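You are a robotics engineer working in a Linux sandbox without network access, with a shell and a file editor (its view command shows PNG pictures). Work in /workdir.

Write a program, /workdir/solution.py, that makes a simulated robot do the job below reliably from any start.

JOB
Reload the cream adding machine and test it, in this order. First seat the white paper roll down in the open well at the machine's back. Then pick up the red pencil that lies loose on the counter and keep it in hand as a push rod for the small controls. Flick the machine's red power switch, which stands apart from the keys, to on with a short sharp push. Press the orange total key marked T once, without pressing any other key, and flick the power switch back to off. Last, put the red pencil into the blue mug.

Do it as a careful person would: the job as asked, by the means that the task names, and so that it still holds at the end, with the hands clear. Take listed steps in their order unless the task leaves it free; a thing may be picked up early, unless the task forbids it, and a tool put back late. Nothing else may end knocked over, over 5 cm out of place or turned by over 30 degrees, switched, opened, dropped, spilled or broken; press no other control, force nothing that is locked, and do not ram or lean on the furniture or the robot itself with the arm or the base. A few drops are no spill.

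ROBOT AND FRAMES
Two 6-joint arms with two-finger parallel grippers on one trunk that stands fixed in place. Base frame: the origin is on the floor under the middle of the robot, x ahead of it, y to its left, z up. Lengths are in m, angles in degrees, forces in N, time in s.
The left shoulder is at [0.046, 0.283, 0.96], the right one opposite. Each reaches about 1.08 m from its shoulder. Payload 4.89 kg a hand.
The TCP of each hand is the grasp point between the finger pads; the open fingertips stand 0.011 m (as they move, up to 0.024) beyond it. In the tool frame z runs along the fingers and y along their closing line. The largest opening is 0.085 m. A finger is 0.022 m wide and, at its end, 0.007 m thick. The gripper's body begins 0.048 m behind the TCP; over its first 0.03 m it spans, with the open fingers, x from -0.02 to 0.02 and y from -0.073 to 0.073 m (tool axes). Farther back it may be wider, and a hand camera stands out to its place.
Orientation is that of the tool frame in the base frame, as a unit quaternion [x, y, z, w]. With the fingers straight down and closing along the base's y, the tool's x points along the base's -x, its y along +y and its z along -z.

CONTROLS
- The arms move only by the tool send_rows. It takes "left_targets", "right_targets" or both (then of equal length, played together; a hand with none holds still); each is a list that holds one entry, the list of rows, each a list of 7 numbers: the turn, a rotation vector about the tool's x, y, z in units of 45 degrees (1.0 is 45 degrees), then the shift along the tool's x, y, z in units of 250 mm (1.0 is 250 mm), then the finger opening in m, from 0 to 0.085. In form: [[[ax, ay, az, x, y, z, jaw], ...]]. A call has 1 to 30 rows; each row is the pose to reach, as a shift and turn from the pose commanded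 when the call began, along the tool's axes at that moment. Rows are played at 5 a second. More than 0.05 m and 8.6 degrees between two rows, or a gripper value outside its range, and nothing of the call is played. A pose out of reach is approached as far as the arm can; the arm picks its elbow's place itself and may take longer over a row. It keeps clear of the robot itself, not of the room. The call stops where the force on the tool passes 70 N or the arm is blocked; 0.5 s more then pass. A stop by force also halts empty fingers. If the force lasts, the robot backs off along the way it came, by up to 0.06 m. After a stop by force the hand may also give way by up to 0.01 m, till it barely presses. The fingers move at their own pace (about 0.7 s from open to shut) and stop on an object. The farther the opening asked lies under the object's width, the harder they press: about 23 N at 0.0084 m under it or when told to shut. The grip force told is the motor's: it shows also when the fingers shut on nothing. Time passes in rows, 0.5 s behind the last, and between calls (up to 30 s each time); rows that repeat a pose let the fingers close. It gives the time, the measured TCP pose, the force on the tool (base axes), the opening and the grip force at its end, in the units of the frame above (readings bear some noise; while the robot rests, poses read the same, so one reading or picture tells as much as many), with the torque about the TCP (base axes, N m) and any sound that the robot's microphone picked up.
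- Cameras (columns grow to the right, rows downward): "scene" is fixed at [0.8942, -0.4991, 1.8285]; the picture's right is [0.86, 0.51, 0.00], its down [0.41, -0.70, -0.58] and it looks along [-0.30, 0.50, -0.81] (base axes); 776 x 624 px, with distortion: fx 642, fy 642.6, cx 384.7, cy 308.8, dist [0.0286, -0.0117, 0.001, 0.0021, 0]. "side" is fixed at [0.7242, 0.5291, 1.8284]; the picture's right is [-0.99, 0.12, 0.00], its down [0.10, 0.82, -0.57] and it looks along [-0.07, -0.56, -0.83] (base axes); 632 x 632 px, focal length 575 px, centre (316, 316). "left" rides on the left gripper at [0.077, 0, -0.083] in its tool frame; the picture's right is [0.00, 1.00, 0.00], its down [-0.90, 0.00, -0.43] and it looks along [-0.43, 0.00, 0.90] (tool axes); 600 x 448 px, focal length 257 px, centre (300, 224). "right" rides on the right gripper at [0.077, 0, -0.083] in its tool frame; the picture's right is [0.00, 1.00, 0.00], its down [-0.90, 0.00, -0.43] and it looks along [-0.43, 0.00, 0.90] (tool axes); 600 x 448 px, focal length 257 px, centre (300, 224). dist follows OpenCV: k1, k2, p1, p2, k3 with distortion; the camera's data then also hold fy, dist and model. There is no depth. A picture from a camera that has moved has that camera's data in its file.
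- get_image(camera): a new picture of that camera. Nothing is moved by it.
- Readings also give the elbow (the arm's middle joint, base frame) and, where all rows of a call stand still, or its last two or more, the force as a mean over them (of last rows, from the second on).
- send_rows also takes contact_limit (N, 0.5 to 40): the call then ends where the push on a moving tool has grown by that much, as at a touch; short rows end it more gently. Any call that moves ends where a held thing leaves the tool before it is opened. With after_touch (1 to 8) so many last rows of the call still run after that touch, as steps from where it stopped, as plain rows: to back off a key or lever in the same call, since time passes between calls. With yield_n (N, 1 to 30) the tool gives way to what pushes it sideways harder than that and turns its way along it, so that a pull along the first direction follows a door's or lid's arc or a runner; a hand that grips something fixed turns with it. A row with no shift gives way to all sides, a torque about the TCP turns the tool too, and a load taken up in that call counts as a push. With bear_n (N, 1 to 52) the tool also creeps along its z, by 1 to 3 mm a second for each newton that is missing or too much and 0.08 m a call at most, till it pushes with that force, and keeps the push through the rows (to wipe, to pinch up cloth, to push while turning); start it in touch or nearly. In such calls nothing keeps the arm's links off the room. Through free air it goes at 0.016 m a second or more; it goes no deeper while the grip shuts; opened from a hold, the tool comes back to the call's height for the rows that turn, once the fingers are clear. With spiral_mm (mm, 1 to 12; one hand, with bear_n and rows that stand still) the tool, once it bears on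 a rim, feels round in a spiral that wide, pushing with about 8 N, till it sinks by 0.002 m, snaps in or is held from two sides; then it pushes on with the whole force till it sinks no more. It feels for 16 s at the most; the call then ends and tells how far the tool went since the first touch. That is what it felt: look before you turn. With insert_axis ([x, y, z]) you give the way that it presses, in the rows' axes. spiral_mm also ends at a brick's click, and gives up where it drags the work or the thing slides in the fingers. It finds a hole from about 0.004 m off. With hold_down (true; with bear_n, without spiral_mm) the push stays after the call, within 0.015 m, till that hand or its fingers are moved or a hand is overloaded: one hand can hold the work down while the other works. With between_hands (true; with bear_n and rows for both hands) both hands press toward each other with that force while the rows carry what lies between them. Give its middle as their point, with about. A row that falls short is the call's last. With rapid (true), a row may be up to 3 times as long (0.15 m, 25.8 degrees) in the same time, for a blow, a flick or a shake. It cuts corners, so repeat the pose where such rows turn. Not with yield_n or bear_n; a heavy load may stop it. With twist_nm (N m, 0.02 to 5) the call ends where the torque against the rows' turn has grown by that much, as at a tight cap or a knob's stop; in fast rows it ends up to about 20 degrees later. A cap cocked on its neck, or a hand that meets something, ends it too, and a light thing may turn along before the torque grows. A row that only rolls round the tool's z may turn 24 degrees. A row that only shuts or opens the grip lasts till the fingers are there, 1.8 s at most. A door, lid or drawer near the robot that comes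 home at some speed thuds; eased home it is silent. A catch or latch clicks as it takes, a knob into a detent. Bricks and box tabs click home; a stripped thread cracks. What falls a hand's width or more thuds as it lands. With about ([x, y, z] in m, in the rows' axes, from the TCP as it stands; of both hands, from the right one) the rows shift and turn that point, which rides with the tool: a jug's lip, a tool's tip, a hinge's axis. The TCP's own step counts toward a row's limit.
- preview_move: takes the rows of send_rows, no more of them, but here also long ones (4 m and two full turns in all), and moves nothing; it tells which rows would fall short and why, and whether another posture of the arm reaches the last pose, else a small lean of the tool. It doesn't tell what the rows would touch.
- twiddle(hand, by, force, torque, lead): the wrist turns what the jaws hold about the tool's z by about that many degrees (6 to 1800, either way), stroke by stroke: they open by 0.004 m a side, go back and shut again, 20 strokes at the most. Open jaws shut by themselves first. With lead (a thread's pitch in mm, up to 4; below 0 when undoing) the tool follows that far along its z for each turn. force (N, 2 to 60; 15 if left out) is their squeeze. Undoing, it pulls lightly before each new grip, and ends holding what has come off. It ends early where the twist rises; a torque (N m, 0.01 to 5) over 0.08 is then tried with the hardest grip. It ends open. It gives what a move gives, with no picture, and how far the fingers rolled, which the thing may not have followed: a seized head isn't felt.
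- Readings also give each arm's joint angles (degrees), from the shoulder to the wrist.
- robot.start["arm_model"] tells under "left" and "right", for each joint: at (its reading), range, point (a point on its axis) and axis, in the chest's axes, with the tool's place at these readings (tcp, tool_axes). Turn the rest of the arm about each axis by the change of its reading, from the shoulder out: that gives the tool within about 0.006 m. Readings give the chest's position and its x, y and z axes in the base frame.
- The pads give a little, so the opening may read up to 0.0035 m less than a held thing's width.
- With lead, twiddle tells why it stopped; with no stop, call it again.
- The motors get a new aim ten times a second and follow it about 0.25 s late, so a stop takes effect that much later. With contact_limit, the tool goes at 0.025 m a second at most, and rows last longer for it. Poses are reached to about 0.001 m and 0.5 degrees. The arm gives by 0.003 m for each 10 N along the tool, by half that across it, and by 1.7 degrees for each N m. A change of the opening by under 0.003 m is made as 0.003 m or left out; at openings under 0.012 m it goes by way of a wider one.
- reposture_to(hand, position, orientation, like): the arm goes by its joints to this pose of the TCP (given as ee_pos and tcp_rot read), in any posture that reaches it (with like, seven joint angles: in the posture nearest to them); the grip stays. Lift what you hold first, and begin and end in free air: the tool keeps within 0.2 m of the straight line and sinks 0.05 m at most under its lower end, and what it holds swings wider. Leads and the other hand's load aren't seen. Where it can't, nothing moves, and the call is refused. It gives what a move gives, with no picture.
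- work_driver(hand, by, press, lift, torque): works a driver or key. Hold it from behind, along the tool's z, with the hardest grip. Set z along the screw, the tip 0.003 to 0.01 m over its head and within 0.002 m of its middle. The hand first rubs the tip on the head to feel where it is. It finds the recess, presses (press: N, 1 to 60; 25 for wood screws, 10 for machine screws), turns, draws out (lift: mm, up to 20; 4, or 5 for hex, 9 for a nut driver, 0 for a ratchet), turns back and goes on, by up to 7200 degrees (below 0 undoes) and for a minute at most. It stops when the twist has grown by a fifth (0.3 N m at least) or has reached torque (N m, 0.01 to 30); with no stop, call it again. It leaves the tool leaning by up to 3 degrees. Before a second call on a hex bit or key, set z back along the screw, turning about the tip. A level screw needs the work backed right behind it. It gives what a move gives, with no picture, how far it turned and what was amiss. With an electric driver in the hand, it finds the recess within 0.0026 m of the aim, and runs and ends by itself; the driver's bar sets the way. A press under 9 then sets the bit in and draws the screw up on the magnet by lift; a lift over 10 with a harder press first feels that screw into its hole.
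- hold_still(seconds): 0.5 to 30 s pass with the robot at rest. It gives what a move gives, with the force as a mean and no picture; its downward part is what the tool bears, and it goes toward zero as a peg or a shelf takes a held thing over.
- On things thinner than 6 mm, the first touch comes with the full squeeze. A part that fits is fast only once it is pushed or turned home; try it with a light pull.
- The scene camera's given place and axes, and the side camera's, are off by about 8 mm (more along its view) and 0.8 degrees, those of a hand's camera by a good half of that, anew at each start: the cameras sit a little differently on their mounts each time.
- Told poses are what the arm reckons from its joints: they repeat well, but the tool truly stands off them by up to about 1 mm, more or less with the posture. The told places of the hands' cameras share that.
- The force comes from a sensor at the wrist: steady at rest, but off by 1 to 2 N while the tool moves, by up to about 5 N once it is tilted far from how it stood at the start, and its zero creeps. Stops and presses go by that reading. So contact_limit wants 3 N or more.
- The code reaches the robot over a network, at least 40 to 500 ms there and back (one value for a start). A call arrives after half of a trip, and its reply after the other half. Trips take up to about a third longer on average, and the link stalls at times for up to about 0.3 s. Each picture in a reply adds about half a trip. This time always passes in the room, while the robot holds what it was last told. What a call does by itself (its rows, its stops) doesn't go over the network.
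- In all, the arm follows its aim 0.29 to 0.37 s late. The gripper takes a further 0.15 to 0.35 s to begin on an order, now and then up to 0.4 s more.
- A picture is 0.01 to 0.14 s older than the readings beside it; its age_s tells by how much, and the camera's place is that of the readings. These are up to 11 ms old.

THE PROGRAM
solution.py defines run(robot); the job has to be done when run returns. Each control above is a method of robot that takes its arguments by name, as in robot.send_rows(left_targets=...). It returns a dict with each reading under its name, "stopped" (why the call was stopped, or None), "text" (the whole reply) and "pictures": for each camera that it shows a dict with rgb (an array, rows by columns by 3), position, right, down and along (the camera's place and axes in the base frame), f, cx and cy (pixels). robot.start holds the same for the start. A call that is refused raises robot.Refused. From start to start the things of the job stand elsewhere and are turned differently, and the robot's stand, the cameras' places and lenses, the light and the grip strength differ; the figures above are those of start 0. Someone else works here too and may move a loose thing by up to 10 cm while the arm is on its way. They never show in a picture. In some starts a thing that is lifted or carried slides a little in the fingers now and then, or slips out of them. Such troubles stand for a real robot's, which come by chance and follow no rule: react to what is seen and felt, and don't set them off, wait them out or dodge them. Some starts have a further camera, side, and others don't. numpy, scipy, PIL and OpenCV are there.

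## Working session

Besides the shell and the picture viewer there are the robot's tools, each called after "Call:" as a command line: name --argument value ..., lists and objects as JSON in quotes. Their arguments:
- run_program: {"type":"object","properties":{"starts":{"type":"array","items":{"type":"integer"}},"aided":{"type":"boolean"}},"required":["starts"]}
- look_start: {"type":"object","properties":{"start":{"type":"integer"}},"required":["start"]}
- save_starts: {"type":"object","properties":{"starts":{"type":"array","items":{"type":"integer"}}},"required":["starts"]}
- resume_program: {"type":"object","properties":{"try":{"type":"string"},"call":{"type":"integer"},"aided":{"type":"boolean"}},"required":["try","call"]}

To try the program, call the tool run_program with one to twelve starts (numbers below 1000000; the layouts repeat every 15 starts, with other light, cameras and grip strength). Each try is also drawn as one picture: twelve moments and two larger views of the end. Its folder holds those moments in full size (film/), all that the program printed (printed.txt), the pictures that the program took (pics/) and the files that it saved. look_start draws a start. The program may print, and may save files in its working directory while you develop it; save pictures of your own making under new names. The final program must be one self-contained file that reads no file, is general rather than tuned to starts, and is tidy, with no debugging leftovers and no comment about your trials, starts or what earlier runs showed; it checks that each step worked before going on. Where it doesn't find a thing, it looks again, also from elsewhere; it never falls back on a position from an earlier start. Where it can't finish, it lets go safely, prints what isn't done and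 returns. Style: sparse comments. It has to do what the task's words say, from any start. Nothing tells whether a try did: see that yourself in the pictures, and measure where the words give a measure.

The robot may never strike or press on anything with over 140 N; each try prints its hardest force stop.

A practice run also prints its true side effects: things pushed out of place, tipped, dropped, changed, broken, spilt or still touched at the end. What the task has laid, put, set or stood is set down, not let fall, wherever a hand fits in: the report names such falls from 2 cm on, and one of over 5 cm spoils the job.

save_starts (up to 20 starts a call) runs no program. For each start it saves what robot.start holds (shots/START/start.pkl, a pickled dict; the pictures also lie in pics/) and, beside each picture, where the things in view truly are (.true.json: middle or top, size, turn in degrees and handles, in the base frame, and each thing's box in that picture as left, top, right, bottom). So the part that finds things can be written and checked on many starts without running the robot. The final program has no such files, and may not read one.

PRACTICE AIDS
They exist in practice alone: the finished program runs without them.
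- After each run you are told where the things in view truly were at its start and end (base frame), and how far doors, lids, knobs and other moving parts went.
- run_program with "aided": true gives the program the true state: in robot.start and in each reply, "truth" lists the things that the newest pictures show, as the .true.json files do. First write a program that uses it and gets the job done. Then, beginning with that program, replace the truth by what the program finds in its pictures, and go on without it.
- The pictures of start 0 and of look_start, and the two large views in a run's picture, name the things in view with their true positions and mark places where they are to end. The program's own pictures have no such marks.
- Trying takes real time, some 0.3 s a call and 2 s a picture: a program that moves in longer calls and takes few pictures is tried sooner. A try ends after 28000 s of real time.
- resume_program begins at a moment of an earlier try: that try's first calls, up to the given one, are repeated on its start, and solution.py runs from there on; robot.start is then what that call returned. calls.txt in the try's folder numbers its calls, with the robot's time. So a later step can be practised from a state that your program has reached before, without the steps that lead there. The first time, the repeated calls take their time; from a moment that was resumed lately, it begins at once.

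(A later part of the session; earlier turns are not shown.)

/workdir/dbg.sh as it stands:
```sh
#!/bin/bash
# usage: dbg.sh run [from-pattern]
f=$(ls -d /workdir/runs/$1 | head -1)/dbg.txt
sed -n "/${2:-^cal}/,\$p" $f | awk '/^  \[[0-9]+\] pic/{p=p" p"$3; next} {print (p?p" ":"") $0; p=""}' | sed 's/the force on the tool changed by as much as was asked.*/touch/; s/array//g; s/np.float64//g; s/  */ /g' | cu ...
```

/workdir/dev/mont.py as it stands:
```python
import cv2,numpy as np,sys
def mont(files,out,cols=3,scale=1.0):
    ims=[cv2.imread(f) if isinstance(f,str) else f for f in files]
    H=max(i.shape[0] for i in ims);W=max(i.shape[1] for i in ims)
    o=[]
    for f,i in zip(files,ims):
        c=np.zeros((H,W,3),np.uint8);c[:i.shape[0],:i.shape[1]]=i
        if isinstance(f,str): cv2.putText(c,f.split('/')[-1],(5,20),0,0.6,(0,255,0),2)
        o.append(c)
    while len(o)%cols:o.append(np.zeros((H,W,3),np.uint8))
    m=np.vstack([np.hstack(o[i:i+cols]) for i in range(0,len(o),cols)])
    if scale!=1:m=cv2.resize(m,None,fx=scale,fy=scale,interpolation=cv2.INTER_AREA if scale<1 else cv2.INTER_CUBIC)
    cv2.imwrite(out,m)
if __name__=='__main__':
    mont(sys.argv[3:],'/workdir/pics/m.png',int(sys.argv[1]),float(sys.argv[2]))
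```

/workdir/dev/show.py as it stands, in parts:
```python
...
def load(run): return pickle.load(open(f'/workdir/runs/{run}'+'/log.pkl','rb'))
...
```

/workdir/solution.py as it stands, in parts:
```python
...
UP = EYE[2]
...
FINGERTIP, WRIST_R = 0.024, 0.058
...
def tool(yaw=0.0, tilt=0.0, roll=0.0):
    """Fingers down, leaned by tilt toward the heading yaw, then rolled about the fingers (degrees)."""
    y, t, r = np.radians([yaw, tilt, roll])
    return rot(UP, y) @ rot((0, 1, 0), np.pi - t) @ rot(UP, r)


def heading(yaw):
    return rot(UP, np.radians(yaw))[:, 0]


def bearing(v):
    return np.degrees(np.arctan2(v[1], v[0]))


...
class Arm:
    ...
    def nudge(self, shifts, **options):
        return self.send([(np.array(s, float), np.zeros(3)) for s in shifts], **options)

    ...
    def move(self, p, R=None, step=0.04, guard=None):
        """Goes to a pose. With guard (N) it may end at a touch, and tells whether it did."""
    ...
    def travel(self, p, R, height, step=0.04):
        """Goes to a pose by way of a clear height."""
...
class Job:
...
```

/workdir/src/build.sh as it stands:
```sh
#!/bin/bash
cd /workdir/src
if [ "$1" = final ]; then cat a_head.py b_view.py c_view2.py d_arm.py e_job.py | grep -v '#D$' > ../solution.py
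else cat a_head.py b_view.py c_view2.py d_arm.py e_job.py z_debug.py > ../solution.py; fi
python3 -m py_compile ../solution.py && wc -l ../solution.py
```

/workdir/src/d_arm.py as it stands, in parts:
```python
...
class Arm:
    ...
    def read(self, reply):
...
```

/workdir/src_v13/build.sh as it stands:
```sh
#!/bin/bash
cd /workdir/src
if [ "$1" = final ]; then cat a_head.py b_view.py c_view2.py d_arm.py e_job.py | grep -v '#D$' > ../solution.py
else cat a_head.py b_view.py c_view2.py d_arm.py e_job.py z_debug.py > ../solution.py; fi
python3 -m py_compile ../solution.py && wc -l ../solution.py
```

```bash
cd /workdir; cat src/b_view.py src/c_view2.py; ls runs | tail -30; cat dev/show.py
```

```text
# ---------------------------------------------------------------- seeing

class View:
    """A picture with its camera; mount is a correction (shift, turn) in the camera's axes."""

    def __init__(self, pic, mount=np.zeros(6)):
        self.pic = pic
        R = Rot.from_matrix(np.array([pic["right"], pic["down"], pic["along"]], float).T).as_matrix()
        self.c = np.array(pic["position"], float) + R @ mount[:3]
        self.R = R @ Rot.from_rotvec(mount[3:]).as_matrix()
        self.K = np.array([[pic["f"], 0, pic["cx"]], [0, pic.get("fy") or pic["f"], pic["cy"]], [0, 0, 1.0]])
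        self.dist = np.zeros(5) if pic.get("dist") is None else np.array(pic["dist"], float)

    def project(self, P):
        X = (np.asarray(P, float) - self.c) @ self.R
        z = np.maximum(X[..., 2], 1e-3)
        x, y = X[..., 0] / z, X[..., 1] / z
        k1, k2, p1, p2, k3 = self.dist
        r2 = np.minimum(x * x + y * y, 3)
        g = 1 + r2 * (k1 + r2 * (k2 + r2 * k3))
        u = x * g + 2 * p1 * x * y + p2 * (r2 + 2 * x * x)
        v = y * g + p1 * (r2 + 2 * y * y) + 2 * p2 * x * y
        return np.stack([u * self.K[0, 0] + self.K[0, 2], v * self.K[1, 1] + self.K[1, 2]], -1)

    def sample(self, P):
        """Colours at a 2-D array of points; black outside the picture."""
        uv = np.clip(self.project(P), -10, 5000).astype(np.float32)
        rgb = np.ascontiguousarray(self.pic["rgb"])
        return cv2.remap(rgb, uv[..., 0], uv[..., 1], cv2.INTER_LINEAR).astype(np.float32)

    def patch(self, origin, xr, yr, res, axes=EYE):
        """The picture laid flat on a plane, with the points that its pixels stand for."""
        x, y = np.arange(xr[0], xr[1] + res / 2, res), np.arange(yr[0], yr[1] + res / 2, res)
        P = origin + x[:, None, None] * axes[:, 0] + y[None, :, None] * axes[:, 1]
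        return self.sample(P), P

    def onto(self, P, z):
        """Where the line of sight through P meets the height z."""
        d = P - self.c
        return self.c + d * ((z - self.c[2]) / d[..., 2])[..., None]


def logs(rgb):
    return np.log(rgb + 12)


def redness(rgb):
    return logs(rgb[..., 0]) - logs(np.maximum(rgb[..., 1], rgb[..., 2]))


def blueness(rgb):
    return logs(rgb[..., 2]) - logs(rgb[..., 0])


def tones(rgb):
    v = logs(rgb)
    return np.stack([0.7 * v.mean(-1), v[..., 0] - v[..., 1], v[..., 1] - v[..., 2]], -1)


def disc(radius):
    n = int(radius) + 1
    x, y = np.mgrid[-n:n + 1, -n:n + 1]
    return np.clip(radius + 0.5 - np.hypot(x, y), 0, 1).astype(np.float32)


def triangulate(views, points):
    """The point nearest to the lines of sight through the given points, and the widest miss."""
    across = [EYE - np.outer(unit(p - v.c), unit(p - v.c)) for v, p in zip(views, points)]
    X = np.linalg.solve(sum(across), sum(A @ v.c for A, v in zip(across, views)))
    return X, max(np.linalg.norm(A @ (X - v.c)) for A, v in zip(across, views))


class Machine:
    def __init__(self, pose):
        self.pose = np.array(pose, float)
        self.o, self.A, self.yaw = self.pose[:3], rot(UP, pose[3]), np.degrees(pose[3])
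        self.counter = self.o[2] + COUNTER_Z

    def at(self, p):
        return self.o + np.asarray(p, float) @ self.A.T

    def local(self, p):
        return (p - self.o) @ self.A

    def prints(self, idx):
        return self.at(np.c_[PRINT_XY[idx], np.zeros(len(idx))])

    def covers(self, P, margin=0.0, box=BODY):
        X = self.local(P)
        return ((X[..., 0] > box[0] - margin) & (X[..., 0] < box[1] + margin)
                & (X[..., 1] > box[2] - margin) & (X[..., 1] < box[3] + margin))

    def top(self, P, margin=0.0):
        """The height of the machine, or else of the counter, at points."""
        return self.o[2] + np.max([np.where(self.covers(P, margin, box), z, COUNTER_Z) for box, z in BLOCKS], 0)


def pad_template(res, yaw):
    n = int(0.062 / res)
    X, Y = np.mgrid[-4 * n:4 * n + 1, -4 * n:4 * n + 1] * res / 4
    x = np.cos(yaw) * X + np.sin(yaw) * Y + PAD_MIDDLE[0]
    y = -np.sin(yaw) * X + np.cos(yaw) * Y + PAD_MIDDLE[1]
    im = np.full(X.shape + (3,), (185, 182, 160), np.float32)
    for name, kx, ky in KEYS:
        d = np.maximum(abs(x - kx), abs(y - ky))
        im[d < 0.013] = (155, 152, 135)
        im[d < 0.010] = PAINT.get(name, (220, 220, 215))
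        im[(abs(x - kx) < 0.005) & (abs(y - ky) < 0.003)] = (190, 180, 180) if name in PAINT else (120, 120, 120)
    return tones(cv2.GaussianBlur(im, (0, 0), 2.5)[::4, ::4])


def find_pad(view, middle, span, yaws, res):
    """Best match of the keypad round middle: its score and the machine."""
    im, P = view.patch(middle, (-span[0], span[0]), (-span[1], span[1]), res)
    im, best = tones(im), (-1.0, None)
    for yaw in np.radians(yaws):
        template = pad_template(res, yaw)
        _, score, _, (j, i) = cv2.minMaxLoc(cv2.matchTemplate(im, template, cv2.TM_CCOEFF_NORMED))
        if score > best[0]:
            n = len(template) // 2
            best = score, Machine([*(P[i + n, j + n] - rot(UP, yaw) @ PAD_MIDDLE), yaw])
    return best


def find_prints(view, machine):
    """Which keys' prints are seen and at which pixels, or None."""
    res, corner = 0.0004, -0.02
    im, _ = view.patch(machine.o, (corner, 0.1), (corner, 0.105), res, machine.A)
    centres = KEY_XY
    for tolerance in (2.5, 1.5, 1.0, 0.8):
        found = np.full((len(KEYS), 2), np.nan)
        for k, (name, _, _) in enumerate(KEYS):
            channel = np.ascontiguousarray(im[..., {"T": 2, "+": 0, "-": 0}.get(name, 1)])
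            w = cv2.getRectSubPix(channel, (31, 37), tuple(((centres[k] - corner) / res)[::-1]))
            w = w if name in PAINT else -w
            low, high = np.percentile(w, [35, 98])
            if high - low > 20:
                w = np.clip((w - low) / (high - low) - 0.3, 0, 0.6)
                shift = np.array([w.sum(1) @ np.arange(-18, 19), w.sum(0) @ np.arange(-15, 16)]) / w.sum()
                found[k] = centres[k] + res * shift
        idx = np.flatnonzero(~np.isnan(found[:, 0]))
        if len(idx) < 8:
            return None
        M, good = cv2.estimateAffine2D(PRINT_XY[idx] * 1e3, found[idx] * 1e3, ransacReprojThreshold=tolerance)
        if M is None:
            return None
        centres = KEY_XY @ M[:, :2].T + M[:, 2] / 1e3
    idx = idx[good.ravel() > 0]
    if len(idx) < 8 or np.abs(M[:, :2] - np.eye(2)).max() > 0.15:
        return None
    return idx, view.project(machine.at(np.c_[found[idx], np.zeros(len(idx))]))


def read_pad(view, machine, reach=0.03, turn=4):
    """The keys' prints near where the machine is thought to stand, and the machine as matched."""
    yaws = machine.yaw + np.arange(-turn, turn + 1, 2)
    score, near = find_pad(view, machine.at(PAD_MIDDLE), (0.062 + reach,) * 2, yaws, 0.001)
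    seen = find_prints(view, near) if score > 0.3 else None
    return seen and (*seen, near)


def calibrate(sights, machine):
    """Fits the machine's pose and the hand cameras' mounts to (hand, picture, keys, pixels) sights.

    Returns the machine, the mounts and each sight's misfit in standard deviations.
    """
    def misfits(x):
        m, mounts = Machine(x[:4]), {"left": x[4:10], "right": x[10:16]}
        return [np.r_[(View(pic, mounts[hand] + wobble).project(m.prints(idx)) - uv).ravel() / 0.25,
                      wobble / ([0.0005] * 3 + [0.001] * 3)]
                for (hand, pic, idx, uv), wobble in zip(sights, x[16:].reshape(-1, 6))]

    def misfit(x):
        return np.concatenate(misfits(x) + [x[4:16] / (([0.007] * 3 + [0.01] * 3) * 2)])

    x = np.r_[machine.pose, np.zeros(12 + 6 * len(sights))]
    x = least_squares(misfit, x, x_scale=1e-3, max_nfev=30).x
    x = least_squares(misfit, x, x_scale=1e-3, loss="soft_l1", f_scale=2.0, max_nfev=60).x
    return Machine(x[:4]), {"left": x[4:10], "right": x[10:16]}, [np.sqrt(np.mean(m ** 2)) for m in misfits(x)]


def track_machine(view, machine, reach=0.02, turn=2):
    """The machine's place on the counter from one calibrated picture, or None."""
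    seen = read_pad(view, machine, reach, turn)
    if not seen:
        return None
    idx, uv, near = seen

    def posed(x):
        return Machine([x[0], x[1], machine.o[2], x[2]])

    fit = least_squares(lambda x: (view.project(posed(x).prints(idx)) - uv).ravel(), near.pose[[0, 1, 3]],
                        x_scale=1e-3, loss="soft_l1")
    return posed(fit.x) if np.sqrt(np.mean(fit.fun ** 2)) < 1.0 else None


def switch_travel(view, machine):
    """How far the switch stands toward on (0 to 1) as seen from the keys' side, or None."""
    top = machine.at(SWITCH)
    foot = view.onto(machine.at(SWITCH + (0, SWITCH_HALF, -0.012)), top[2]) - top
    reach = (foot @ machine.A)[1]
    axes = machine.A @ np.array([[1, 0.5 * (foot @ machine.A)[0] / reach, 0], [0, 1, 0], [0, 0, 1]])
    im, P = view.patch(top, (-0.003, 0.003), (-0.028, reach + 0.006), 0.0005, axes)
    red = redness(im).mean(0)
    if np.ptp(red) < 0.35:
        return None
    y = machine.local(P[0, red > 0.35 * red.max() + 0.65 * max(red[0], red[-1])])[:, 1]
    if not 0.5 < np.ptp(y) / (reach + SWITCH_HALF) < 1.25:
        return None
    return (SWITCH[1] + SWITCH_BLUR + (reach - SWITCH_HALF - y.min() - y.max()) / 2) / SWITCH_THROW


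def find_core(view, middle, span, res=0.001, axes=EYE):
    """The roll's end face in a plane (a dark core in a white ring): its score and the core's place."""
    im, P = view.patch(middle, (-span[0], span[0]), (-span[1], span[1]), res, axes)
    core = disc(0.011 / res)
    dark = logs(cv2.filter2D(im.max(-1), -1, core / core.sum()))
    pale = logs(cv2.GaussianBlur(im.min(-1), (0, 0), 0.002 / res))
    round_it = [np.roll(pale, (i, j), (0, 1)) for i, j, _ in np.rint(ring(0.021 / res, 12)).astype(int)]
    score = np.sort(round_it, 0)[1] - dark
    score[(cv2.erode(im.max(-1), core.astype(np.uint8)) == 0)] = 0
    score = cv2.GaussianBlur(score, (0, 0), 0.002 / res)
    i, j = np.unravel_index(score.argmax(), score.shape)
    return score[i, j], P[i, j]


def measure_core(view, guess, axes=EYE):
    """The core's middle in the plane of guess, its radius there and how far it is from round; or None."""
    a = np.arange(48) * 2 * np.pi / 48
    out, r = np.c_[np.cos(a), np.sin(a)], np.arange(0.004, 0.024, 0.0002)
    for _ in range(3):
        pale = view.sample(guess + (out @ axes[:, :2].T)[:, None] * r[None, :, None]).min(-1)
        step = np.gradient(cv2.GaussianBlur(pale, (0, 0), 4, sigmaY=0.01), axis=1)
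        edge, good = r[step.argmax(1)], np.ones(len(a), bool)
        A = np.c_[out, np.ones(len(a))]
        for tolerance in (0.003, 0.0015, 0.0008):
            x = np.linalg.lstsq(A[good], edge[good], rcond=None)[0]
            good = np.abs(A @ x - edge) < tolerance
        guess = guess + axes[:, :2] @ x[:2]
    if good.mean() < 0.6 or not 0.7 < x[2] / CORE_R < 1.4:
        return None
    return guess, x[2], np.minimum(np.abs(A @ x - edge), 0.001).mean()


def find_rods(view, middle, span, res):
    """Thin red bars in a level plane, the likeliest pencil first, each as its two ends."""
    im, P = view.patch(middle, (-span[0], span[0]), (-span[1], span[1]), res)
    red = cv2.GaussianBlur(redness(im), (0, 0), 0.001 / res)
    ridge = cv2.morphologyEx(red, cv2.MORPH_TOPHAT, (disc(0.009 / res) > 0.5).astype(np.uint8))
    n, labels, stats, _ = cv2.connectedComponentsWithStats((ridge > 0.25).astype(np.uint8))
    rods = []
    for k in np.flatnonzero(stats[:, cv2.CC_STAT_AREA] * res ** 2 > 2e-4)[1:]:
        inside = labels == k
        inside &= ridge > 0.5 * np.percentile(ridge[inside], 80)
        X = P[inside]
        mean = X.mean(0)
        axes = np.linalg.svd(X - mean, full_matrices=False)[2]
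        along, across = ((X - mean) @ axes[:2].T).T
        length = np.ptp(along)
        if 0.07 < length < 0.22 and across.std() < 0.004 and np.median(red[inside]) > 0.45:
            cost = abs(length - PAINT_L) / 0.05 + across.std() / 0.002 - np.median(ridge[inside]) * 2
            rods.append((cost, np.array([mean + along.min() * axes[0], mean + along.max() * axes[0]])))
    return [ends for _, ends in sorted(rods, key=lambda rod: rod[0])]


def eraser_first(view, ends):
    """The ends of the pencil's red part, the one at the eraser first."""
    beyond = np.arange(0.002, BARE_L[0], 0.001)[:, None] * unit(ends[0] - ends[1])
    v = logs(view.sample(np.array([ends[0] + beyond, ends[1] - beyond])))
    pink = ((v[..., 0] + v[..., 2]) / 2 - v[..., 1]).mean(1)
    return ends if pink[0] > pink[1] else ends[::-1]


def find_held_pencil(beside, own, p, R, depth):
    """Where the paint ends on the camera's side of the hand, and the pencil's way, in tool axes; or None."""
    res, middle = 0.0005, np.array([0, 0, depth])
    across = np.arange(-0.02, 0.02001, res)
    along = np.arange(-0.13, 0.10, res)
    clear = (along > -0.07) & (along < 0.03) & (abs(along) > 0.014)

    def strip(origin, angle):
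        way, side = np.array([np.cos(angle), 0, np.sin(angle)]), np.array([-np.sin(angle), 0, np.cos(angle)])
        P = origin + along[:, None, None] * way + across[None, :, None] * side
        red = cv2.GaussianBlur(redness(beside.sample(p + P @ R.T)), (0, 0), 1.5)
        ridge = red - np.maximum(np.roll(red, 14, 1), np.roll(red, -14, 1))
        return red, np.clip(ridge, 0, 0.5), way, side

    def support(angle):
        return strip(middle, angle)[1][clear, 14:-14].mean(0)

    angle = max(np.radians(np.arange(-60, 61, 1.5)), key=lambda a: support(a).max())
    if support(angle).max() < 0.12:
        return None
    origin = middle + across[14 + support(angle).argmax()] * strip(middle, angle)[3]
    near, end = abs(across) < 0.006, 0.03
    for _ in range(3):
        _, ridge, way, side = strip(origin, angle)
        weight = ridge[:, near] ** 2
        good = (ridge[:, near].max(1) > 0.25) & (along < end)
        if good.sum() * res < 0.025:
            return None
        offset = weight[good] @ across[near] / weight[good].sum(1)
        x = least_squares(lambda x: x[0] + x[1] * along[good] - offset, [0, 0], loss="cauchy", f_scale=0.0004).x
        origin, angle = origin + x[0] * side, angle + x[1]
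        red, _, way, side = strip(origin, angle)
        back = origin + along[:, None, None] * way - 0.003 * side + np.arange(-2, 3)[:, None] * (0, 0.001, 0)
        red = np.maximum(red[:, abs(across) < 0.002].max(1),
                         cv2.GaussianBlur(redness(own.sample(p + back @ R.T)), (0, 0), 1.0).max(1))
        paint = np.median(red[clear & (along < 0.015)])
        bare = np.convolve(red < 0.1 + 0.45 * paint, np.ones(3), "same") == 3
        past = np.flatnonzero(bare & (along > 0.012))
        if paint < 0.4 or not len(past):
            return None
        end = along[past[0] - 1]
    return origin + end * way, way


def find_mug(view, middle, span, res):
    """A blue wall under a pale mouth, with the rim at middle's height: the score and the rim's middle."""
    _, P = view.patch(middle, (-span[0], span[0]), (-span[1], span[1]), res)
    toward = (view.c - P) * (1, 1, 0)
    toward /= np.linalg.norm(toward, axis=-1, keepdims=True) + 1e-9
    sideways = np.cross(UP, toward)

    def mean(measure, radius, angles, depths=(0,)):
        return np.mean([measure(view.sample(P + radius * (np.cos(a) * toward + np.sin(a) * sideways) - d * UP))
                        for a in np.radians(angles) for d in depths], 0)

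    def blue(rgb):
        return np.clip((blueness(rgb) - 0.15) / 0.35, 0, 1)

    def pale(rgb):
        return np.clip(1.3 - abs(blueness(rgb) + 0.05) / 0.3, 0, 1) * np.clip(rgb.min(-1) / 60, 0, 1)

    wall = mean(blue, MUG_R, range(-60, 61, 30), (0.008, 0.045, 0.085))
    mouth = mean(pale, MUG_R - 0.008, range(0, 360, 30))
    beyond = mean(lambda rgb: np.maximum(blue(rgb), pale(rgb)), MUG_R + 0.006, range(90, 271, 30))
    before = mean(blue, MUG_R + 0.005, range(-60, 61, 20), (MUG_H,))
    score = wall * mouth * (1 - 0.3 * beyond) * (1 - 0.7 * before)
    peak = P[np.unravel_index(score.argmax(), score.shape)]
    best = (score > 0.93 * score.max()) & (np.linalg.norm(P - peak, axis=-1) < 0.02)
    return score.max(), P[best].mean(0) if best.any() else middle
013_start9
014_start10
014_start1015
014_start11
014_start13
014_start16
014_start2022
014_start6
014_start8
015_start1015
016_start1015
017_start1015
018_start10
018_start1015
018_start14
018_start4
019_start0
019_start12
019_start13
019_start2
019_start3
019_start5
019_start7
019_start9
020_start11
020_start14
020_start2
020_start4
020_start8
020_start9
import sys,glob,pickle,cv2,numpy as np
from mont import mont
def load(run): return pickle.load(open(f'/workdir/runs/{run}'+'/log.pkl','rb'))
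if __name__=='__main__':
    L=load(sys.argv[1]); ims=[]
    for i in map(int,sys.argv[4:]):
        im=L[i]['pic']['rgb'][...,::-1].copy()
        if im.shape[0]>448: im=cv2.resize(im,None,fx=448/im.shape[0],fy=448/im.shape[0])
        cv2.putText(im,f"{i} {L[i]['cam']}",(5,25),0,0.9,(0,255,0),2); ims.append(im)
    mont(ims,'/workdir/pics/m.png',int(sys.argv[2]),float(sys.argv[3]))
```

```bash
cd /workdir; ./dbg.sh 020_start14 "== switch on" 200 | head -50; cd dev; python3 show.py 020_start14 3 1.0 30 31 32 33 34 40
```

```text
== switch on
 p21 switch -0.0157
 p22 p23 spot mug 0.85 [ 0.7151 -0.2842 0.9767]
 p24 p25 p26 p27 pencil [ 0.649 -0.1088 1.6449 0.868 -0.1062 0.9736] [ 2.3889 51.0554] 0.7061
pencil [ 0.8054 -0.0587 0.8827 0.9511 -0.0437 0.8834] [0.1212 0.1924] 0.1464
grasp 1.7 left 1 [ 0.8272 -0.0565 0.9067] [ 0.104 0.0107 -0.9945]
settle [1.4 0.5 2.1] 0.2562
 p28 offset False
 p29 p30 p31 p32 p33 pencil [ 0.7747 -0.0565 1.143 0.7024 -0.041 1.221 ] [26.843 1.8385] 0.1075
pencil [ 0.8872 -0.0846 0.8899 1.0317 -0.0718 0.8873] [0.4683 0.2765] 0.1451
grasp 6.9 right 1 [ 0.923 -0.0817 0.9073] [ 0.2071 0.0186 -0.9781]
 p34 offset [ 0.0271 -0.3004 0. ]
 [109 t=204.1] stopped in row 5 (right hand): touch
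 p35 p36 p37 p38 p39 pencil [ 0.7776 -0.0393 1.1954 0.7814 -0.071 1.1534] [ 3.8099 24.1321] 0.0528
pencil [ 0.8889 -0.0847 0.8854 1.0342 -0.0718 0.8851] [0.1558 0.0858] 0.1459
grasp 10.9 right 1 [ 0.9236 -0.0817 0.9073] [ 0.2071 0.0185 -0.9781]
 p40 offset [ 0.0361 -0.4033 0. ]
 [132 t=237.5] stopped in row 6 (right hand): touch
 p41 p42 p43 p44 p45 pencil [ 0.7814 -0.0412 1.1916 0.7843 -0.0714 1.1527] [ 3.1045 23.391 ] 0.0492
pencil [ 0.8886 -0.0849 0.8857 1.0341 -0.072 0.8847] [0.1003 0.0924] 0.1461
grasp 11.0 right 1 [ 0.9489 -0.0795 0.9077] [ 0.3406 0.0306 -0.9397]
 p46 offset [ 0.0014 -0.0161 0. ]
 [156 t=271.3] stopped in row 7 (right hand): touch
 p47 p48 p49 p50 p51 pencil [ 0.7797 -0.0416 1.1912 0.7823 -0.0716 1.1526] [ 3.4109 23.2712] 0.0489
pencil [ 0.8888 -0.0849 0.8854 1.0344 -0.0719 0.8845] [0.0196 0.2051] 0.1462
grasp 12.9 right 1 [ 0.9233 -0.0818 0.9073] [ 0.2071 0.0186 -0.9781]
 p52 offset [ 0.0055 -0.0612 0. ]
 [179 t=307.0] stopped in row 5 (right hand): touch
 p53 p54 p55 p56 p57 pencil [ 0.7792 -0.0385 1.1962 0.7843 -0.071 1.1515] [ 3.0582 24.597 ] 0.0555
pencil [ 0.8891 -0.0848 0.8845 1.0355 -0.0718 0.8838] [0.2113 0.1714] 0.147
grasp 12.6 right 1 [ 0.9489 -0.0792 0.9077] [ 0.3407 0.0304 -0.9397]
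 p58 offset [ 0.0361 -0.4045 0. ]
 [204 t=342.6] stopped in row 8 (right hand): touch
 p59 p60 p61 p62 p63 pencil [ 0.7787 -0.041 1.1921 0.7823 -0.0713 1.152 ] [ 3.2321 23.4413] 0.0505
pencil [ 0.8893 -0.0848 0.8837 1.0363 -0.0716 0.8827] [0.2464 0.2149] 0.1476
grasp 14.9 right 1 [ 0.923 -0.0814 0.9073] [ 0.2071 0.0186 -0.9781]
 p64 offset [ 0.0543 -0.6055 0. ]
 [227 t=377.5] stopped in row 5 (right hand): touch
 p65 p66 p67 p68 p69 pencil [ 0.7803 -0.0405 1.1925 0.7807 -0.0701 1.1568] [ 4.1092 23.1249] 0.0463
pencil [ 0.889 -0.0849 0.8847 1.0353 -0.072 0.8839] [0.2267 0.1882] 0.1468
grasp 14.2 right 1 [ 0.9489 -0.0794 0.9077] [ 0.3407 0.0305 -0.9397]
 p70 offset [ 0.0357 -0.3984 0. ]
 [251 t=413.5] stopped in row 9 (right hand): touch
 p71 p72 p73 p74 p75 pencil [ 0.7783 -0.0402 1.1931 0.7813 -0.0707 1.1534] [ 3.379 23.4525] 0.0502
pencil [ 0.8891 -0.0849 0.8849 1.0353 -0.0718 0.8836] [0.0301 0.1909] 0.1469
 p76 switch -0.0517
 p77 p78 spot mug 0.86 [ 0.7151 -0.2842 0.9767]
 p79 p80 p81 p82 p83 p84 p85 pencil [ 0.778 -0.0394 1.1987 0.7853 -0.0737 1.1495] [ 2.4468 25.9326] 0.0603
pencil [ 0.8893 -0.0848 0.8839 1.0352 -0.0719 0.8835] [0.2225 0.0436] 0.1466
grasp 3.3 right 1 [ 0.923 -0.0815 0.9073] [ 0.2071 0.0184 -0.9781]
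```

View /workdir/pics/m.png

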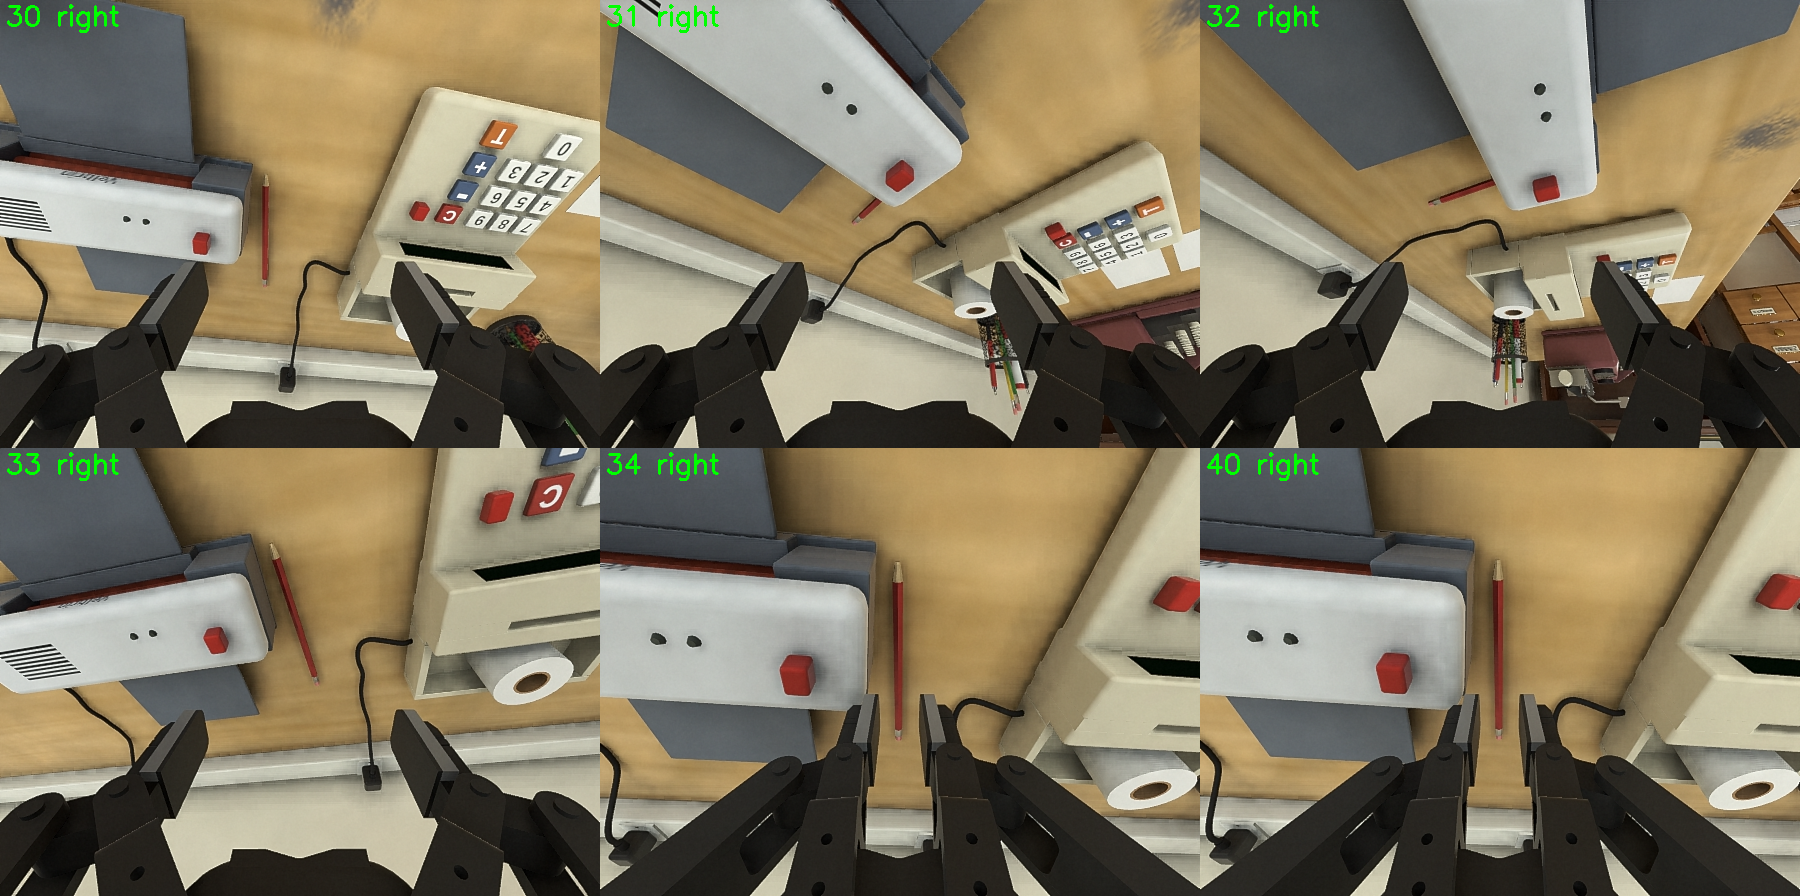

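```bash
cd /workdir; python3 - <<'E'
import json,glob,pickle
f=sorted(glob.glob('shots/14/**/*.true.json',recursive=True)); print(f)
print(open(f[0]).read()[:2500])
L=pickle.load(open('runs/020_start14/log.pkl','rb'))
print(L[34]['s'].get('truth'))
E
sed -n 100,112p runs/020_start14/calls.txt | cut -c1-150; cat runs/020_start14/printed.txt | tail -20
```

```text
['shots/14/pics/000_left.true.json', 'shots/14/pics/000_right.true.json', 'shots/14/pics/000_scene.true.json', 'shots/14/pics/000_side.true.json']
{"time_s": 0.0, "things": [{"name": "paper roll", "centre": [0.738, 0.359, 0.909], "size": [0.06, 0.058, 0.057], "yaw": -9.0, "tilt": 0, "foot_top_z": [0.881, 0.938], "box": [352, 285, 387, 326]}, {"name": "adding machine roll well", "top": [1.008, 0.12, 0.896], "size": [0.15, 0.068], "yaw": -90.0}, {"name": "pencil", "centre": [0.877, -0.052, 0.883], "size": [0.175, 0.008, 0.007], "yaw": -174.0, "tilt": 0, "foot_top_z": [0.88, 0.887], "box": [190, 339, 202, 366]}, {"name": "adding machine switch", "centre": [0.87, 0.064, 0.921], "handles": [[0.87, 0.064, 0.922]], "moves": "slides", "axis": [0.0, -1.0, 0.0], "now": 0.0, "shut_open": [0.0, 0.012], "box": [231, 348, 238, 357]}, {"name": "adding machine total key", "centre": [0.792, 0.096, 0.917], "handles": [[0.792, 0.096, 0.92]], "moves": "slides", "axis": [0.0, 0.0, -1.0], "now": -0.0, "shut_open": [0.0, 0.003], "box": [241, 322, 251, 331]}, {"name": "mug", "centre": [0.705, -0.26, 0.927], "size": [0.116, 0.078, 0.095], "yaw": 133.0, "tilt": 0, "foot_top_z": [0.88, 0.975], "handles": [[0.668, -0.221, 0.935]], "box": [13, 275, 94, 337]}]}
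[{'name': 'paper roll', 'centre': [1.009, 0.121, 0.924], 'size': [0.06, 0.058, 0.057], 'yaw': -17.0, 'tilt': 0, 'foot_top_z': [0.896, 0.953]}, {'name': 'adding machine roll well', 'top': [1.008, 0.12, 0.896], 'size': [0.15, 0.068], 'yaw': -90.0}, {'name': 'pencil', 'centre': [0.961, -0.079, 0.883], 'size': [0.175, 0.008, 0.007], 'yaw': -175.0, 'tilt': 0, 'foot_top_z': [0.88, 0.887]}, {'name': 'adding machine switch', 'centre': [0.87, 0.064, 0.921], 'handles': [[0.87, 0.064, 0.922]], 'moves': 'slides', 'axis': [0.0, -1.0, 0.0], 'now': 0.0, 'shut_open': [0.0, 0.012]}, {'name': 'adding machine total key', 'centre': [0.792, 0.096, 0.917], 'handles': [[0.792, 0.096, 0.92]], 'moves': 'slides', 'axis': [0.0, 0.0, -1.0], 'now': -0.0, 'shut_open': [0.0, 0.003]}, {'name': 'mug', 'centre': [0.705, -0.26, 0.927], 'size': [0.116, 0.078, 0.095], 'yaw': 133.0, 'tilt': 0, 'foot_top_z': [0.88, 0.975], 'handles': [[0.668, -0.221, 0.935]]}, {'name': 'laminator switch', 'centre': [0.91, -0.129, 0.962], 'handles': [[0.91, -0.129, 0.963]], 'moves': 'slides', 'axis': [0.0, -1.0, 0.0], 'now': 0.0, 'shut_open': [0.0, 0.012]}, {'name': 'laminator', 'centre': [0.915, -0.22, 0.917], 'size': [0.24, 0.31, 0.075], 'yaw': -90.0, 'tilt': 0, 'foot_top_z': [0.88, 0.955]}, {'name': 'laminator front upper roller', 'centre': [0.888, -0.22, 0.917], 'moves': 'turns', 'axis': [0.0, -1.0, 0.0], 'pivot': [0.888, -0.22, 0.917], 'now': -0.0, 'shut_open': [0.0, 360.0]}, {'name': 'laminator front lower roller', 'centre': [0.888, -0.22, 0.901], 'moves': 'turns', 'axis': [0.0, 1.0, 0.0], 'pivot': [0.888, -0.22, 0.901], 'now': 0.0, 'shut_open': [0.0, 360.0]}, {'name': 'adding machine cord', 'centre': [1.082, -0.008, 0.896], 'corners': [[0.99, 0.035, 0.895], [0.989, -0.009, 0.884], [1.204, -0.01, 0.933], [1.204, -0.01, 0.933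]], 'top_z': 0.935}, {'name': 'adding machine clear key', 'centre': [0.87, 0.096, 0.917], 'handles': [[0.87, 0.096, 0.92]], 'moves': 'slides', 'axis': [0.0, 0.0, -1.0], 'now': -0.0, 'shut_open': [0.0, 0.003]}, {'name': 'adding machine minus key', 'centre': [0.844, 0.096, 0.917], 'handles': [[0.844, 0.096, 0.92]], 'moves': 'slides', 'axis': [0.0, 0.0, -1.0], 'now': -0.0, 'shut_open': [0.0, 0.003]}, {'name': 'adding machine plus key', 'centre': [0.818, 0.096, 0.917], 'handles': [[0.818, 0.096, 0.92]], 'moves': 'slides', 'axis': [0.0, 0.0, -1.0], 'now': -0.0, 'shut_open': [0.0, 0.003]}, {'name': 'adding machine', 'centre': [0.91, 0.12, 0.913], 'size': [0.17, 0.28, 0.066], 'yaw': -90.0, 'tilt': 0, 'foot_top_z': [0.88, 0.946]}, {'name': 'adding machine nine key', 'centre': [0.87, 0.128, 0.917], 'handles': [[0.87, 0.128, 0.92]], 'moves': 'slides', 'axis': [0.0, 0.0, -1.0], 'now': -0.0, 'shut_open': [0.0, 0.003]}]
100 189.0 s send_rows
101 190.8 s send_rows
102 191.9 s send_rows
103 192.0 s get_image
104 193.2 s send_rows
105 196.6 s send_rows
106 196.7 s get_image
107 202.2 s send_rows
108 202.3 s get_image
109 204.1 s send_rows
110 205.9 s send_rows
111 206.9 s send_rows
112 209.7 s send_rows
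Trying again: the pencil can't be picked up.
Trying again: the pencil can't be picked up.
Trying again: the pencil can't be picked up.
Stopped: the pencil can't be picked up. Not done: switch on, press the total key, switch off, put the pencil into the mug.
```

```bash
cd /workdir; src/build.sh; cat >> solution.py <<'E'

def _run(robot):
    job = Job(robot); arm = job.right
    def pencil():
        for cam in ('right', 'scene'):
            t = [x for x in robot.get_image(camera=cam)['truth'] if x['name'] == 'pencil']
            if t: return np.array(t[0]['centre']), t[0]['yaw']
    c, yaw = pencil()
    k = int(abs(c[0] * 1000 + c[1] * 7000)) % 2
    for trial, (mode, press, tilt, jaw) in enumerate([('along', 3, 0, 0.0), ('along', 6, 12, 0.0), ('side', 3, 0, 0.0), ('side', 3, 12, 0.0), ('along', 0, 12, 0.0), ('side', 0, 12, 0.0)]):
        way = heading(yaw); way = way if way[0] < 0 else -way
        side = np.cross(UP, way); side = side if side[1] < 0 else -side
        ya = bearing(side); ya = ya if abs(ya) < 100 else ya + 180
        R = tool(ya, tilt)
        arm.jaw = jaw
        tip = c + 0.0037 * UP
        p = tip - FINGERTIP * R[:, 2]
        arm.travel(p + 0.02 * UP, R, 1.0)
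        touched = arm.move(p - 0.004 * UP, R, 0.001, guard=3)
        z0 = arm.p[2] - p[2]; f0 = arm.force.copy()
        sign = 1 if trial in (0, 2, 5) else -1
        d = sign * (0.04 * way if mode == 'along' else 0.03 * side)
        r = arm.nudge(list(np.linspace(0 * d, d, 11)[1:]), **({'bear_n': press} if press else {}))
        f1 = arm.force.copy(); z1 = arm.p[2] - p[2]
        arm.move(arm.p + 0.06 * UP, step=0.02)
        c2, yaw2 = pencil()
        print(mode, press, tilt, touched, 'z', round(z0 * 1e3, 1), round(z1 * 1e3, 1), 'f', f0.round(1), f1.round(1), 'asked', (d * 1e3).round(), 'got', ((c2 - c) * 1e3).round(), yaw2 - yaw, r['stopped'])
        c, yaw = c2, yaw2
E
python3 - <<'E'
import json,glob
for s in range(15):
    t={x['name']:x for f in glob.glob(f'/workdir/shots/{s}/pics/*.true.json') for x in json.load(open(f))['things']}
    print(s,t['pencil']['centre'],t['pencil']['yaw'],t['adding machine total key']['centre'],t['mug']['centre'])
E
```

```text
1464 ../solution.py
0 [0.647, -0.013, 0.883] -81.0 [0.742, 0.096, 0.917] [0.655, -0.322, 0.927]
1 [0.803, -0.014, 0.883] -13.0 [0.792, 0.146, 0.917] [0.697, -0.144, 0.927]
2 [0.689, -0.005, 0.883] 79.0 [0.792, 0.096, 0.917] [0.693, -0.222, 0.927]
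3 [0.78, -0.053, 0.883] 3.0 [0.792, 0.096, 0.917] [0.7, -0.214, 0.927]
4 [0.801, -0.007, 0.883] -14.0 [0.792, 0.096, 0.917] [0.695, -0.126, 0.927]
5 [0.625, 0.039, 0.883] -98.0 [0.742, 0.096, 0.917] [0.648, -0.162, 0.927]
6 [0.689, -0.036, 0.883] -19.0 [0.742, 0.096, 0.917] [0.642, -0.299, 0.927]
7 [0.637, -0.013, 0.883] -114.0 [0.742, 0.096, 0.917] [0.646, -0.248, 0.927]
8 [0.764, -0.051, 0.883] -20.0 [0.792, 0.096, 0.917] [0.696, -0.263, 0.927]
9 [0.736, 0.022, 0.883] -83.0 [0.792, 0.096, 0.917] [0.7, -0.291, 0.927]
10 [0.74, 0.127, 0.883] 94.0 [0.792, 0.146, 0.917] [0.696, -0.136, 0.927]
11 [0.826, -0.014, 0.883] -7.0 [0.792, 0.096, 0.917] [0.698, -0.291, 0.927]
12 [0.842, -0.067, 0.883] 6.0 [0.792, 0.096, 0.917] [0.698, -0.162, 0.927]
13 [0.67, 0.131, 0.883] -105.0 [0.742, 0.096, 0.917] [0.636, -0.179, 0.927]
14 [0.877, -0.052, 0.883] -174.0 [0.792, 0.096, 0.917] [0.705, -0.26, 0.927]
```

Call:
run_program --starts '[2,9]' --aided true

```text
start 2: the program ran to its end; ended at 85 s after 43 calls; force stops 0; side effects: none; picture: runs/021_start2/film.png
truly, at the start (base frame, m): paper roll middle [0.736, 0.337, 0.909], turned -52.0 degrees; adding machine roll well top [1.008, 0.12, 0.896], turned -90.0 degrees; pencil middle [0.689, -0.005, 0.883], turned 79.0 degrees; adding machine switch middle [0.87, 0.064, 0.921], slid to 0.0 (shut 0.0, open 0.012); adding machine total key middle [0.792, 0.096, 0.917], slid to -0.0 (shut 0.0, open 0.003); mug middle [0.693, -0.222, 0.927], turned -85.0 degrees
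truly, at the end (base frame, m): paper roll middle [0.736, 0.337, 0.909], turned -52.0 degrees; adding machine roll well top [1.008, 0.12, 0.896], turned -90.0 degrees; pencil middle [0.737, -0.011, 0.883], turned 79.0 degrees; adding machine switch middle [0.87, 0.064, 0.921], slid to 0.0 (shut 0.0, open 0.012); adding machine total key middle [0.792, 0.096, 0.917], slid to -0.0 (shut 0.0, open 0.003); mug middle [0.693, -0.222, 0.927], turned -85.0 degrees; adding machine plus key middle [0.818, 0.096, 0.917], slid to -0.0 (shut 0.0, open 0.003); adding machine minus key middle [0.844, 0.096, 0.917], slid to -0.0 (shut 0.0, open 0.003); adding machine three key middle [0.818, 0.128, 0.917], slid to -0.0 (shut 0.0, open 0.003); adding machine clear key middle [0.87, 0.096, 0.917], slid to -0.0 (shut 0.0, open 0.003); adding machine zero key middle [0.792, 0.154, 0.917], slid to -0.0 (shut 0.0, open 0.003); adding machine six key middle [0.844, 0.128, 0.917], slid to -0.0 (shut 0.0, open 0.003); adding machine two key middle [0.818, 0.154, 0.917], slid to -0.0 (shut 0.0, open 0.003); adding machine nine key middle [0.87, 0.128, 0.917], slid to -0.0 (shut 0.0, open 0.003); adding machine five key middle [0.844, 0.154, 0.917], slid to -0.0 (shut 0.0, open 0.003); laminator switch middle [0.91, -0.129, 0.962], slid to 0.0 (shut 0.0, open 0.012)
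truly, parts that move: adding machine switch slides from 0 (shut) to 12 (open) mm: 0 at the start, 0 to 0 on the way, 0 at the end; adding machine total key slides from 0 (shut) to 3 (open) mm: -0 at the start, -0 to -0 on the way, -0 at the end; adding machine plus key slides from 0 (shut) to 3 (open) mm: -0 at the start, -0 to -0 on the way, -0 at the end; adding machine minus key slides from 0 (shut) to 3 (open) mm: -0 at the start, -0 to -0 on the way, -0 at the end; adding machine three key slides from 0 (shut) to 3 (open) mm: -0 at the start, -0 to -0 on the way, -0 at the end; adding machine zero key slides from 0 (shut) to 3 (open) mm: -0 at the start, -0 to -0 on the way, -0 at the end; adding machine six key slides from 0 (shut) to 3 (open) mm: -0 at the start, -0 to -0 on the way, -0 at the end; adding machine two key slides from 0 (shut) to 3 (open) mm: -0 at the start, -0 to -0 on the way, -0 at the end
along 3 0 True z 0.3 0.2 f [1.  0.4 0.8] [1.  1.7 2.7] asked [ -8. -39.  -0.] got [ -6. -34.   0.] 0.0 None
along 6 12 True z 0.6 0.2 f [ 0.3 -1.1  1.5] [-0.5 -4.   4.8] asked [ 8. 39.  0.] got [10. 35.  0.] 0.0 None
side 3 0 True z 0.2 0.4 f [ 0.2 -0.8  1. ] [-0.7  0.2  3.2] asked [29. -6.  0.] got [28. -6.  0.] 0.0 None
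side 3 12 True z 0.7 -3.1 f [ 1.1 -1.1  1.1] [ 0.5 -0.5  0.2] asked [-29.   6.  -0.] got [-11.   3.   0.] 0.0 None
along 0 12 True z 0.5 1.0 f [ 1.8 -0.5  0.9] [ 0.5 -0.9  0.3] asked [ 8. 39.  0.] got [1. 1. 0.] 0.0 None
side 0 12 True z 0.8 1.3 f [ 0.6 -1.4  1.8] [-0.9  0.4  3.9] asked [29. -6.  0.] got [26. -5.  0.] 0.0 None

start 9: the program ran to its end; ended at 81 s after 44 calls; force stops 0; side effects: none; picture: runs/021_start9/film.png
truly, at the start (base frame, m): paper roll middle [0.743, 0.408, 0.909], turned 168.0 degrees; adding machine roll well top [1.008, 0.12, 0.896], turned -90.0 degrees; pencil middle [0.736, 0.022, 0.883], turned -83.0 degrees; adding machine switch middle [0.87, 0.064, 0.921], slid to 0.0 (shut 0.0, open 0.012); adding machine total key middle [0.792, 0.096, 0.917], slid to -0.0 (shut 0.0, open 0.003); mug middle [0.7, -0.291, 0.927], turned -132.0 degrees
truly, at the end (base frame, m): paper roll middle [0.743, 0.408, 0.909], turned 168.0 degrees; adding machine roll well top [1.008, 0.12, 0.896], turned -90.0 degrees; pencil middle [0.715, -0.084, 0.883], turned -86.0 degrees; adding machine switch middle [0.87, 0.064, 0.921], slid to 0.0 (shut 0.0, open 0.012); adding machine total key middle [0.792, 0.096, 0.917], slid to -0.0 (shut 0.0, open 0.003); mug middle [0.7, -0.291, 0.927], turned -132.0 degrees; laminator switch middle [0.91, -0.129, 0.962], slid to 0.0 (shut 0.0, open 0.012); adding machine plus key middle [0.818, 0.096, 0.917], slid to -0.0 (shut 0.0, open 0.003); adding machine minus key middle [0.844, 0.096, 0.917], slid to -0.0 (shut 0.0, open 0.003); laminator front upper roller middle [0.888, -0.22, 0.917], turned to -0.0 degrees (shut 0.0, open 360.0); laminator front lower roller middle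 [0.888, -0.22, 0.901], turned to 0.0 degrees (shut 0.0, open 360.0); adding machine three key middle [0.818, 0.128, 0.917], slid to -0.0 (shut 0.0, open 0.003); adding machine clear key middle [0.87, 0.096, 0.917], slid to -0.0 (shut 0.0, open 0.003); laminator middle [0.915, -0.22, 0.917], turned -90.0 degrees; adding machine zero key middle [0.792, 0.154, 0.917], slid to -0.0 (shut 0.0, open 0.003); adding machine six key middle [0.844, 0.128, 0.917], slid to -0.0 (shut 0.0, open 0.003)
truly, parts that move: adding machine switch slides from 0 (shut) to 12 (open) mm: 0 at the start, 0 to 0 on the way, 0 at the end; adding machine total key slides from 0 (shut) to 3 (open) mm: -0 at the start, -0 to -0 on the way, -0 at the end; adding machine plus key slides from 0 (shut) to 3 (open) mm: -0 at the start, -0 to -0 on the way, -0 at the end; adding machine minus key slides from 0 (shut) to 3 (open) mm: -0 at the start, -0 to -0 on the way, -0 at the end; adding machine three key slides from 0 (shut) to 3 (open) mm: -0 at the start, -0 to -0 on the way, -0 at the end; adding machine zero key slides from 0 (shut) to 3 (open) mm: -0 at the start, -0 to -0 on the way, -0 at the end; adding machine six key slides from 0 (shut) to 3 (open) mm: -0 at the start, -0 to -0 on the way, -0 at the end; adding machine clear key slides from 0 (shut) to 3 (open) mm: -0 at the start, -0 to -0 on the way, -0 at the end
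along 3 0 False z -3.2 -6.9 f [ 0.  -0.3  0.1] [ 0.  -2.   2.9] asked [-5. 40. -0.] got [-30. -64.   0.] -3.0 None
along 6 12 True z 0.4 -0.7 f [-0.2 -0.2  1.2] [-0.7  2.4  5. ] asked [  3. -40.   0.] got [  9. -30.   0.] 0.0 None
side 3 0 True z -0.1 -0.2 f [ 0.1 -0.2  0.3] [ 1.7 -0.7  2.8] asked [-30.  -2.   0.] got [-30.  -1.   0.] 0.0 None
side 3 12 True z 0.3 0.7 f [0.4 0.1 0.9] [-1.6 -0.3  3.1] asked [30.  2. -0.] got [28.  1.  0.] 0.0 None
along 0 12 True z 0.2 0.8 f [ 0.1 -0.3  1.2] [ 0.2 -0.1  0.5] asked [  3. -40.   0.] got [  1. -12.   0.] 0.0 None
side 0 12 True z 0.1 0.6 f [-0.3  0.   0.8] [ 0.3 -0.5  0.8] asked [-30.  -2.   0.] got [1. 0. 0.] 0.0 None
```

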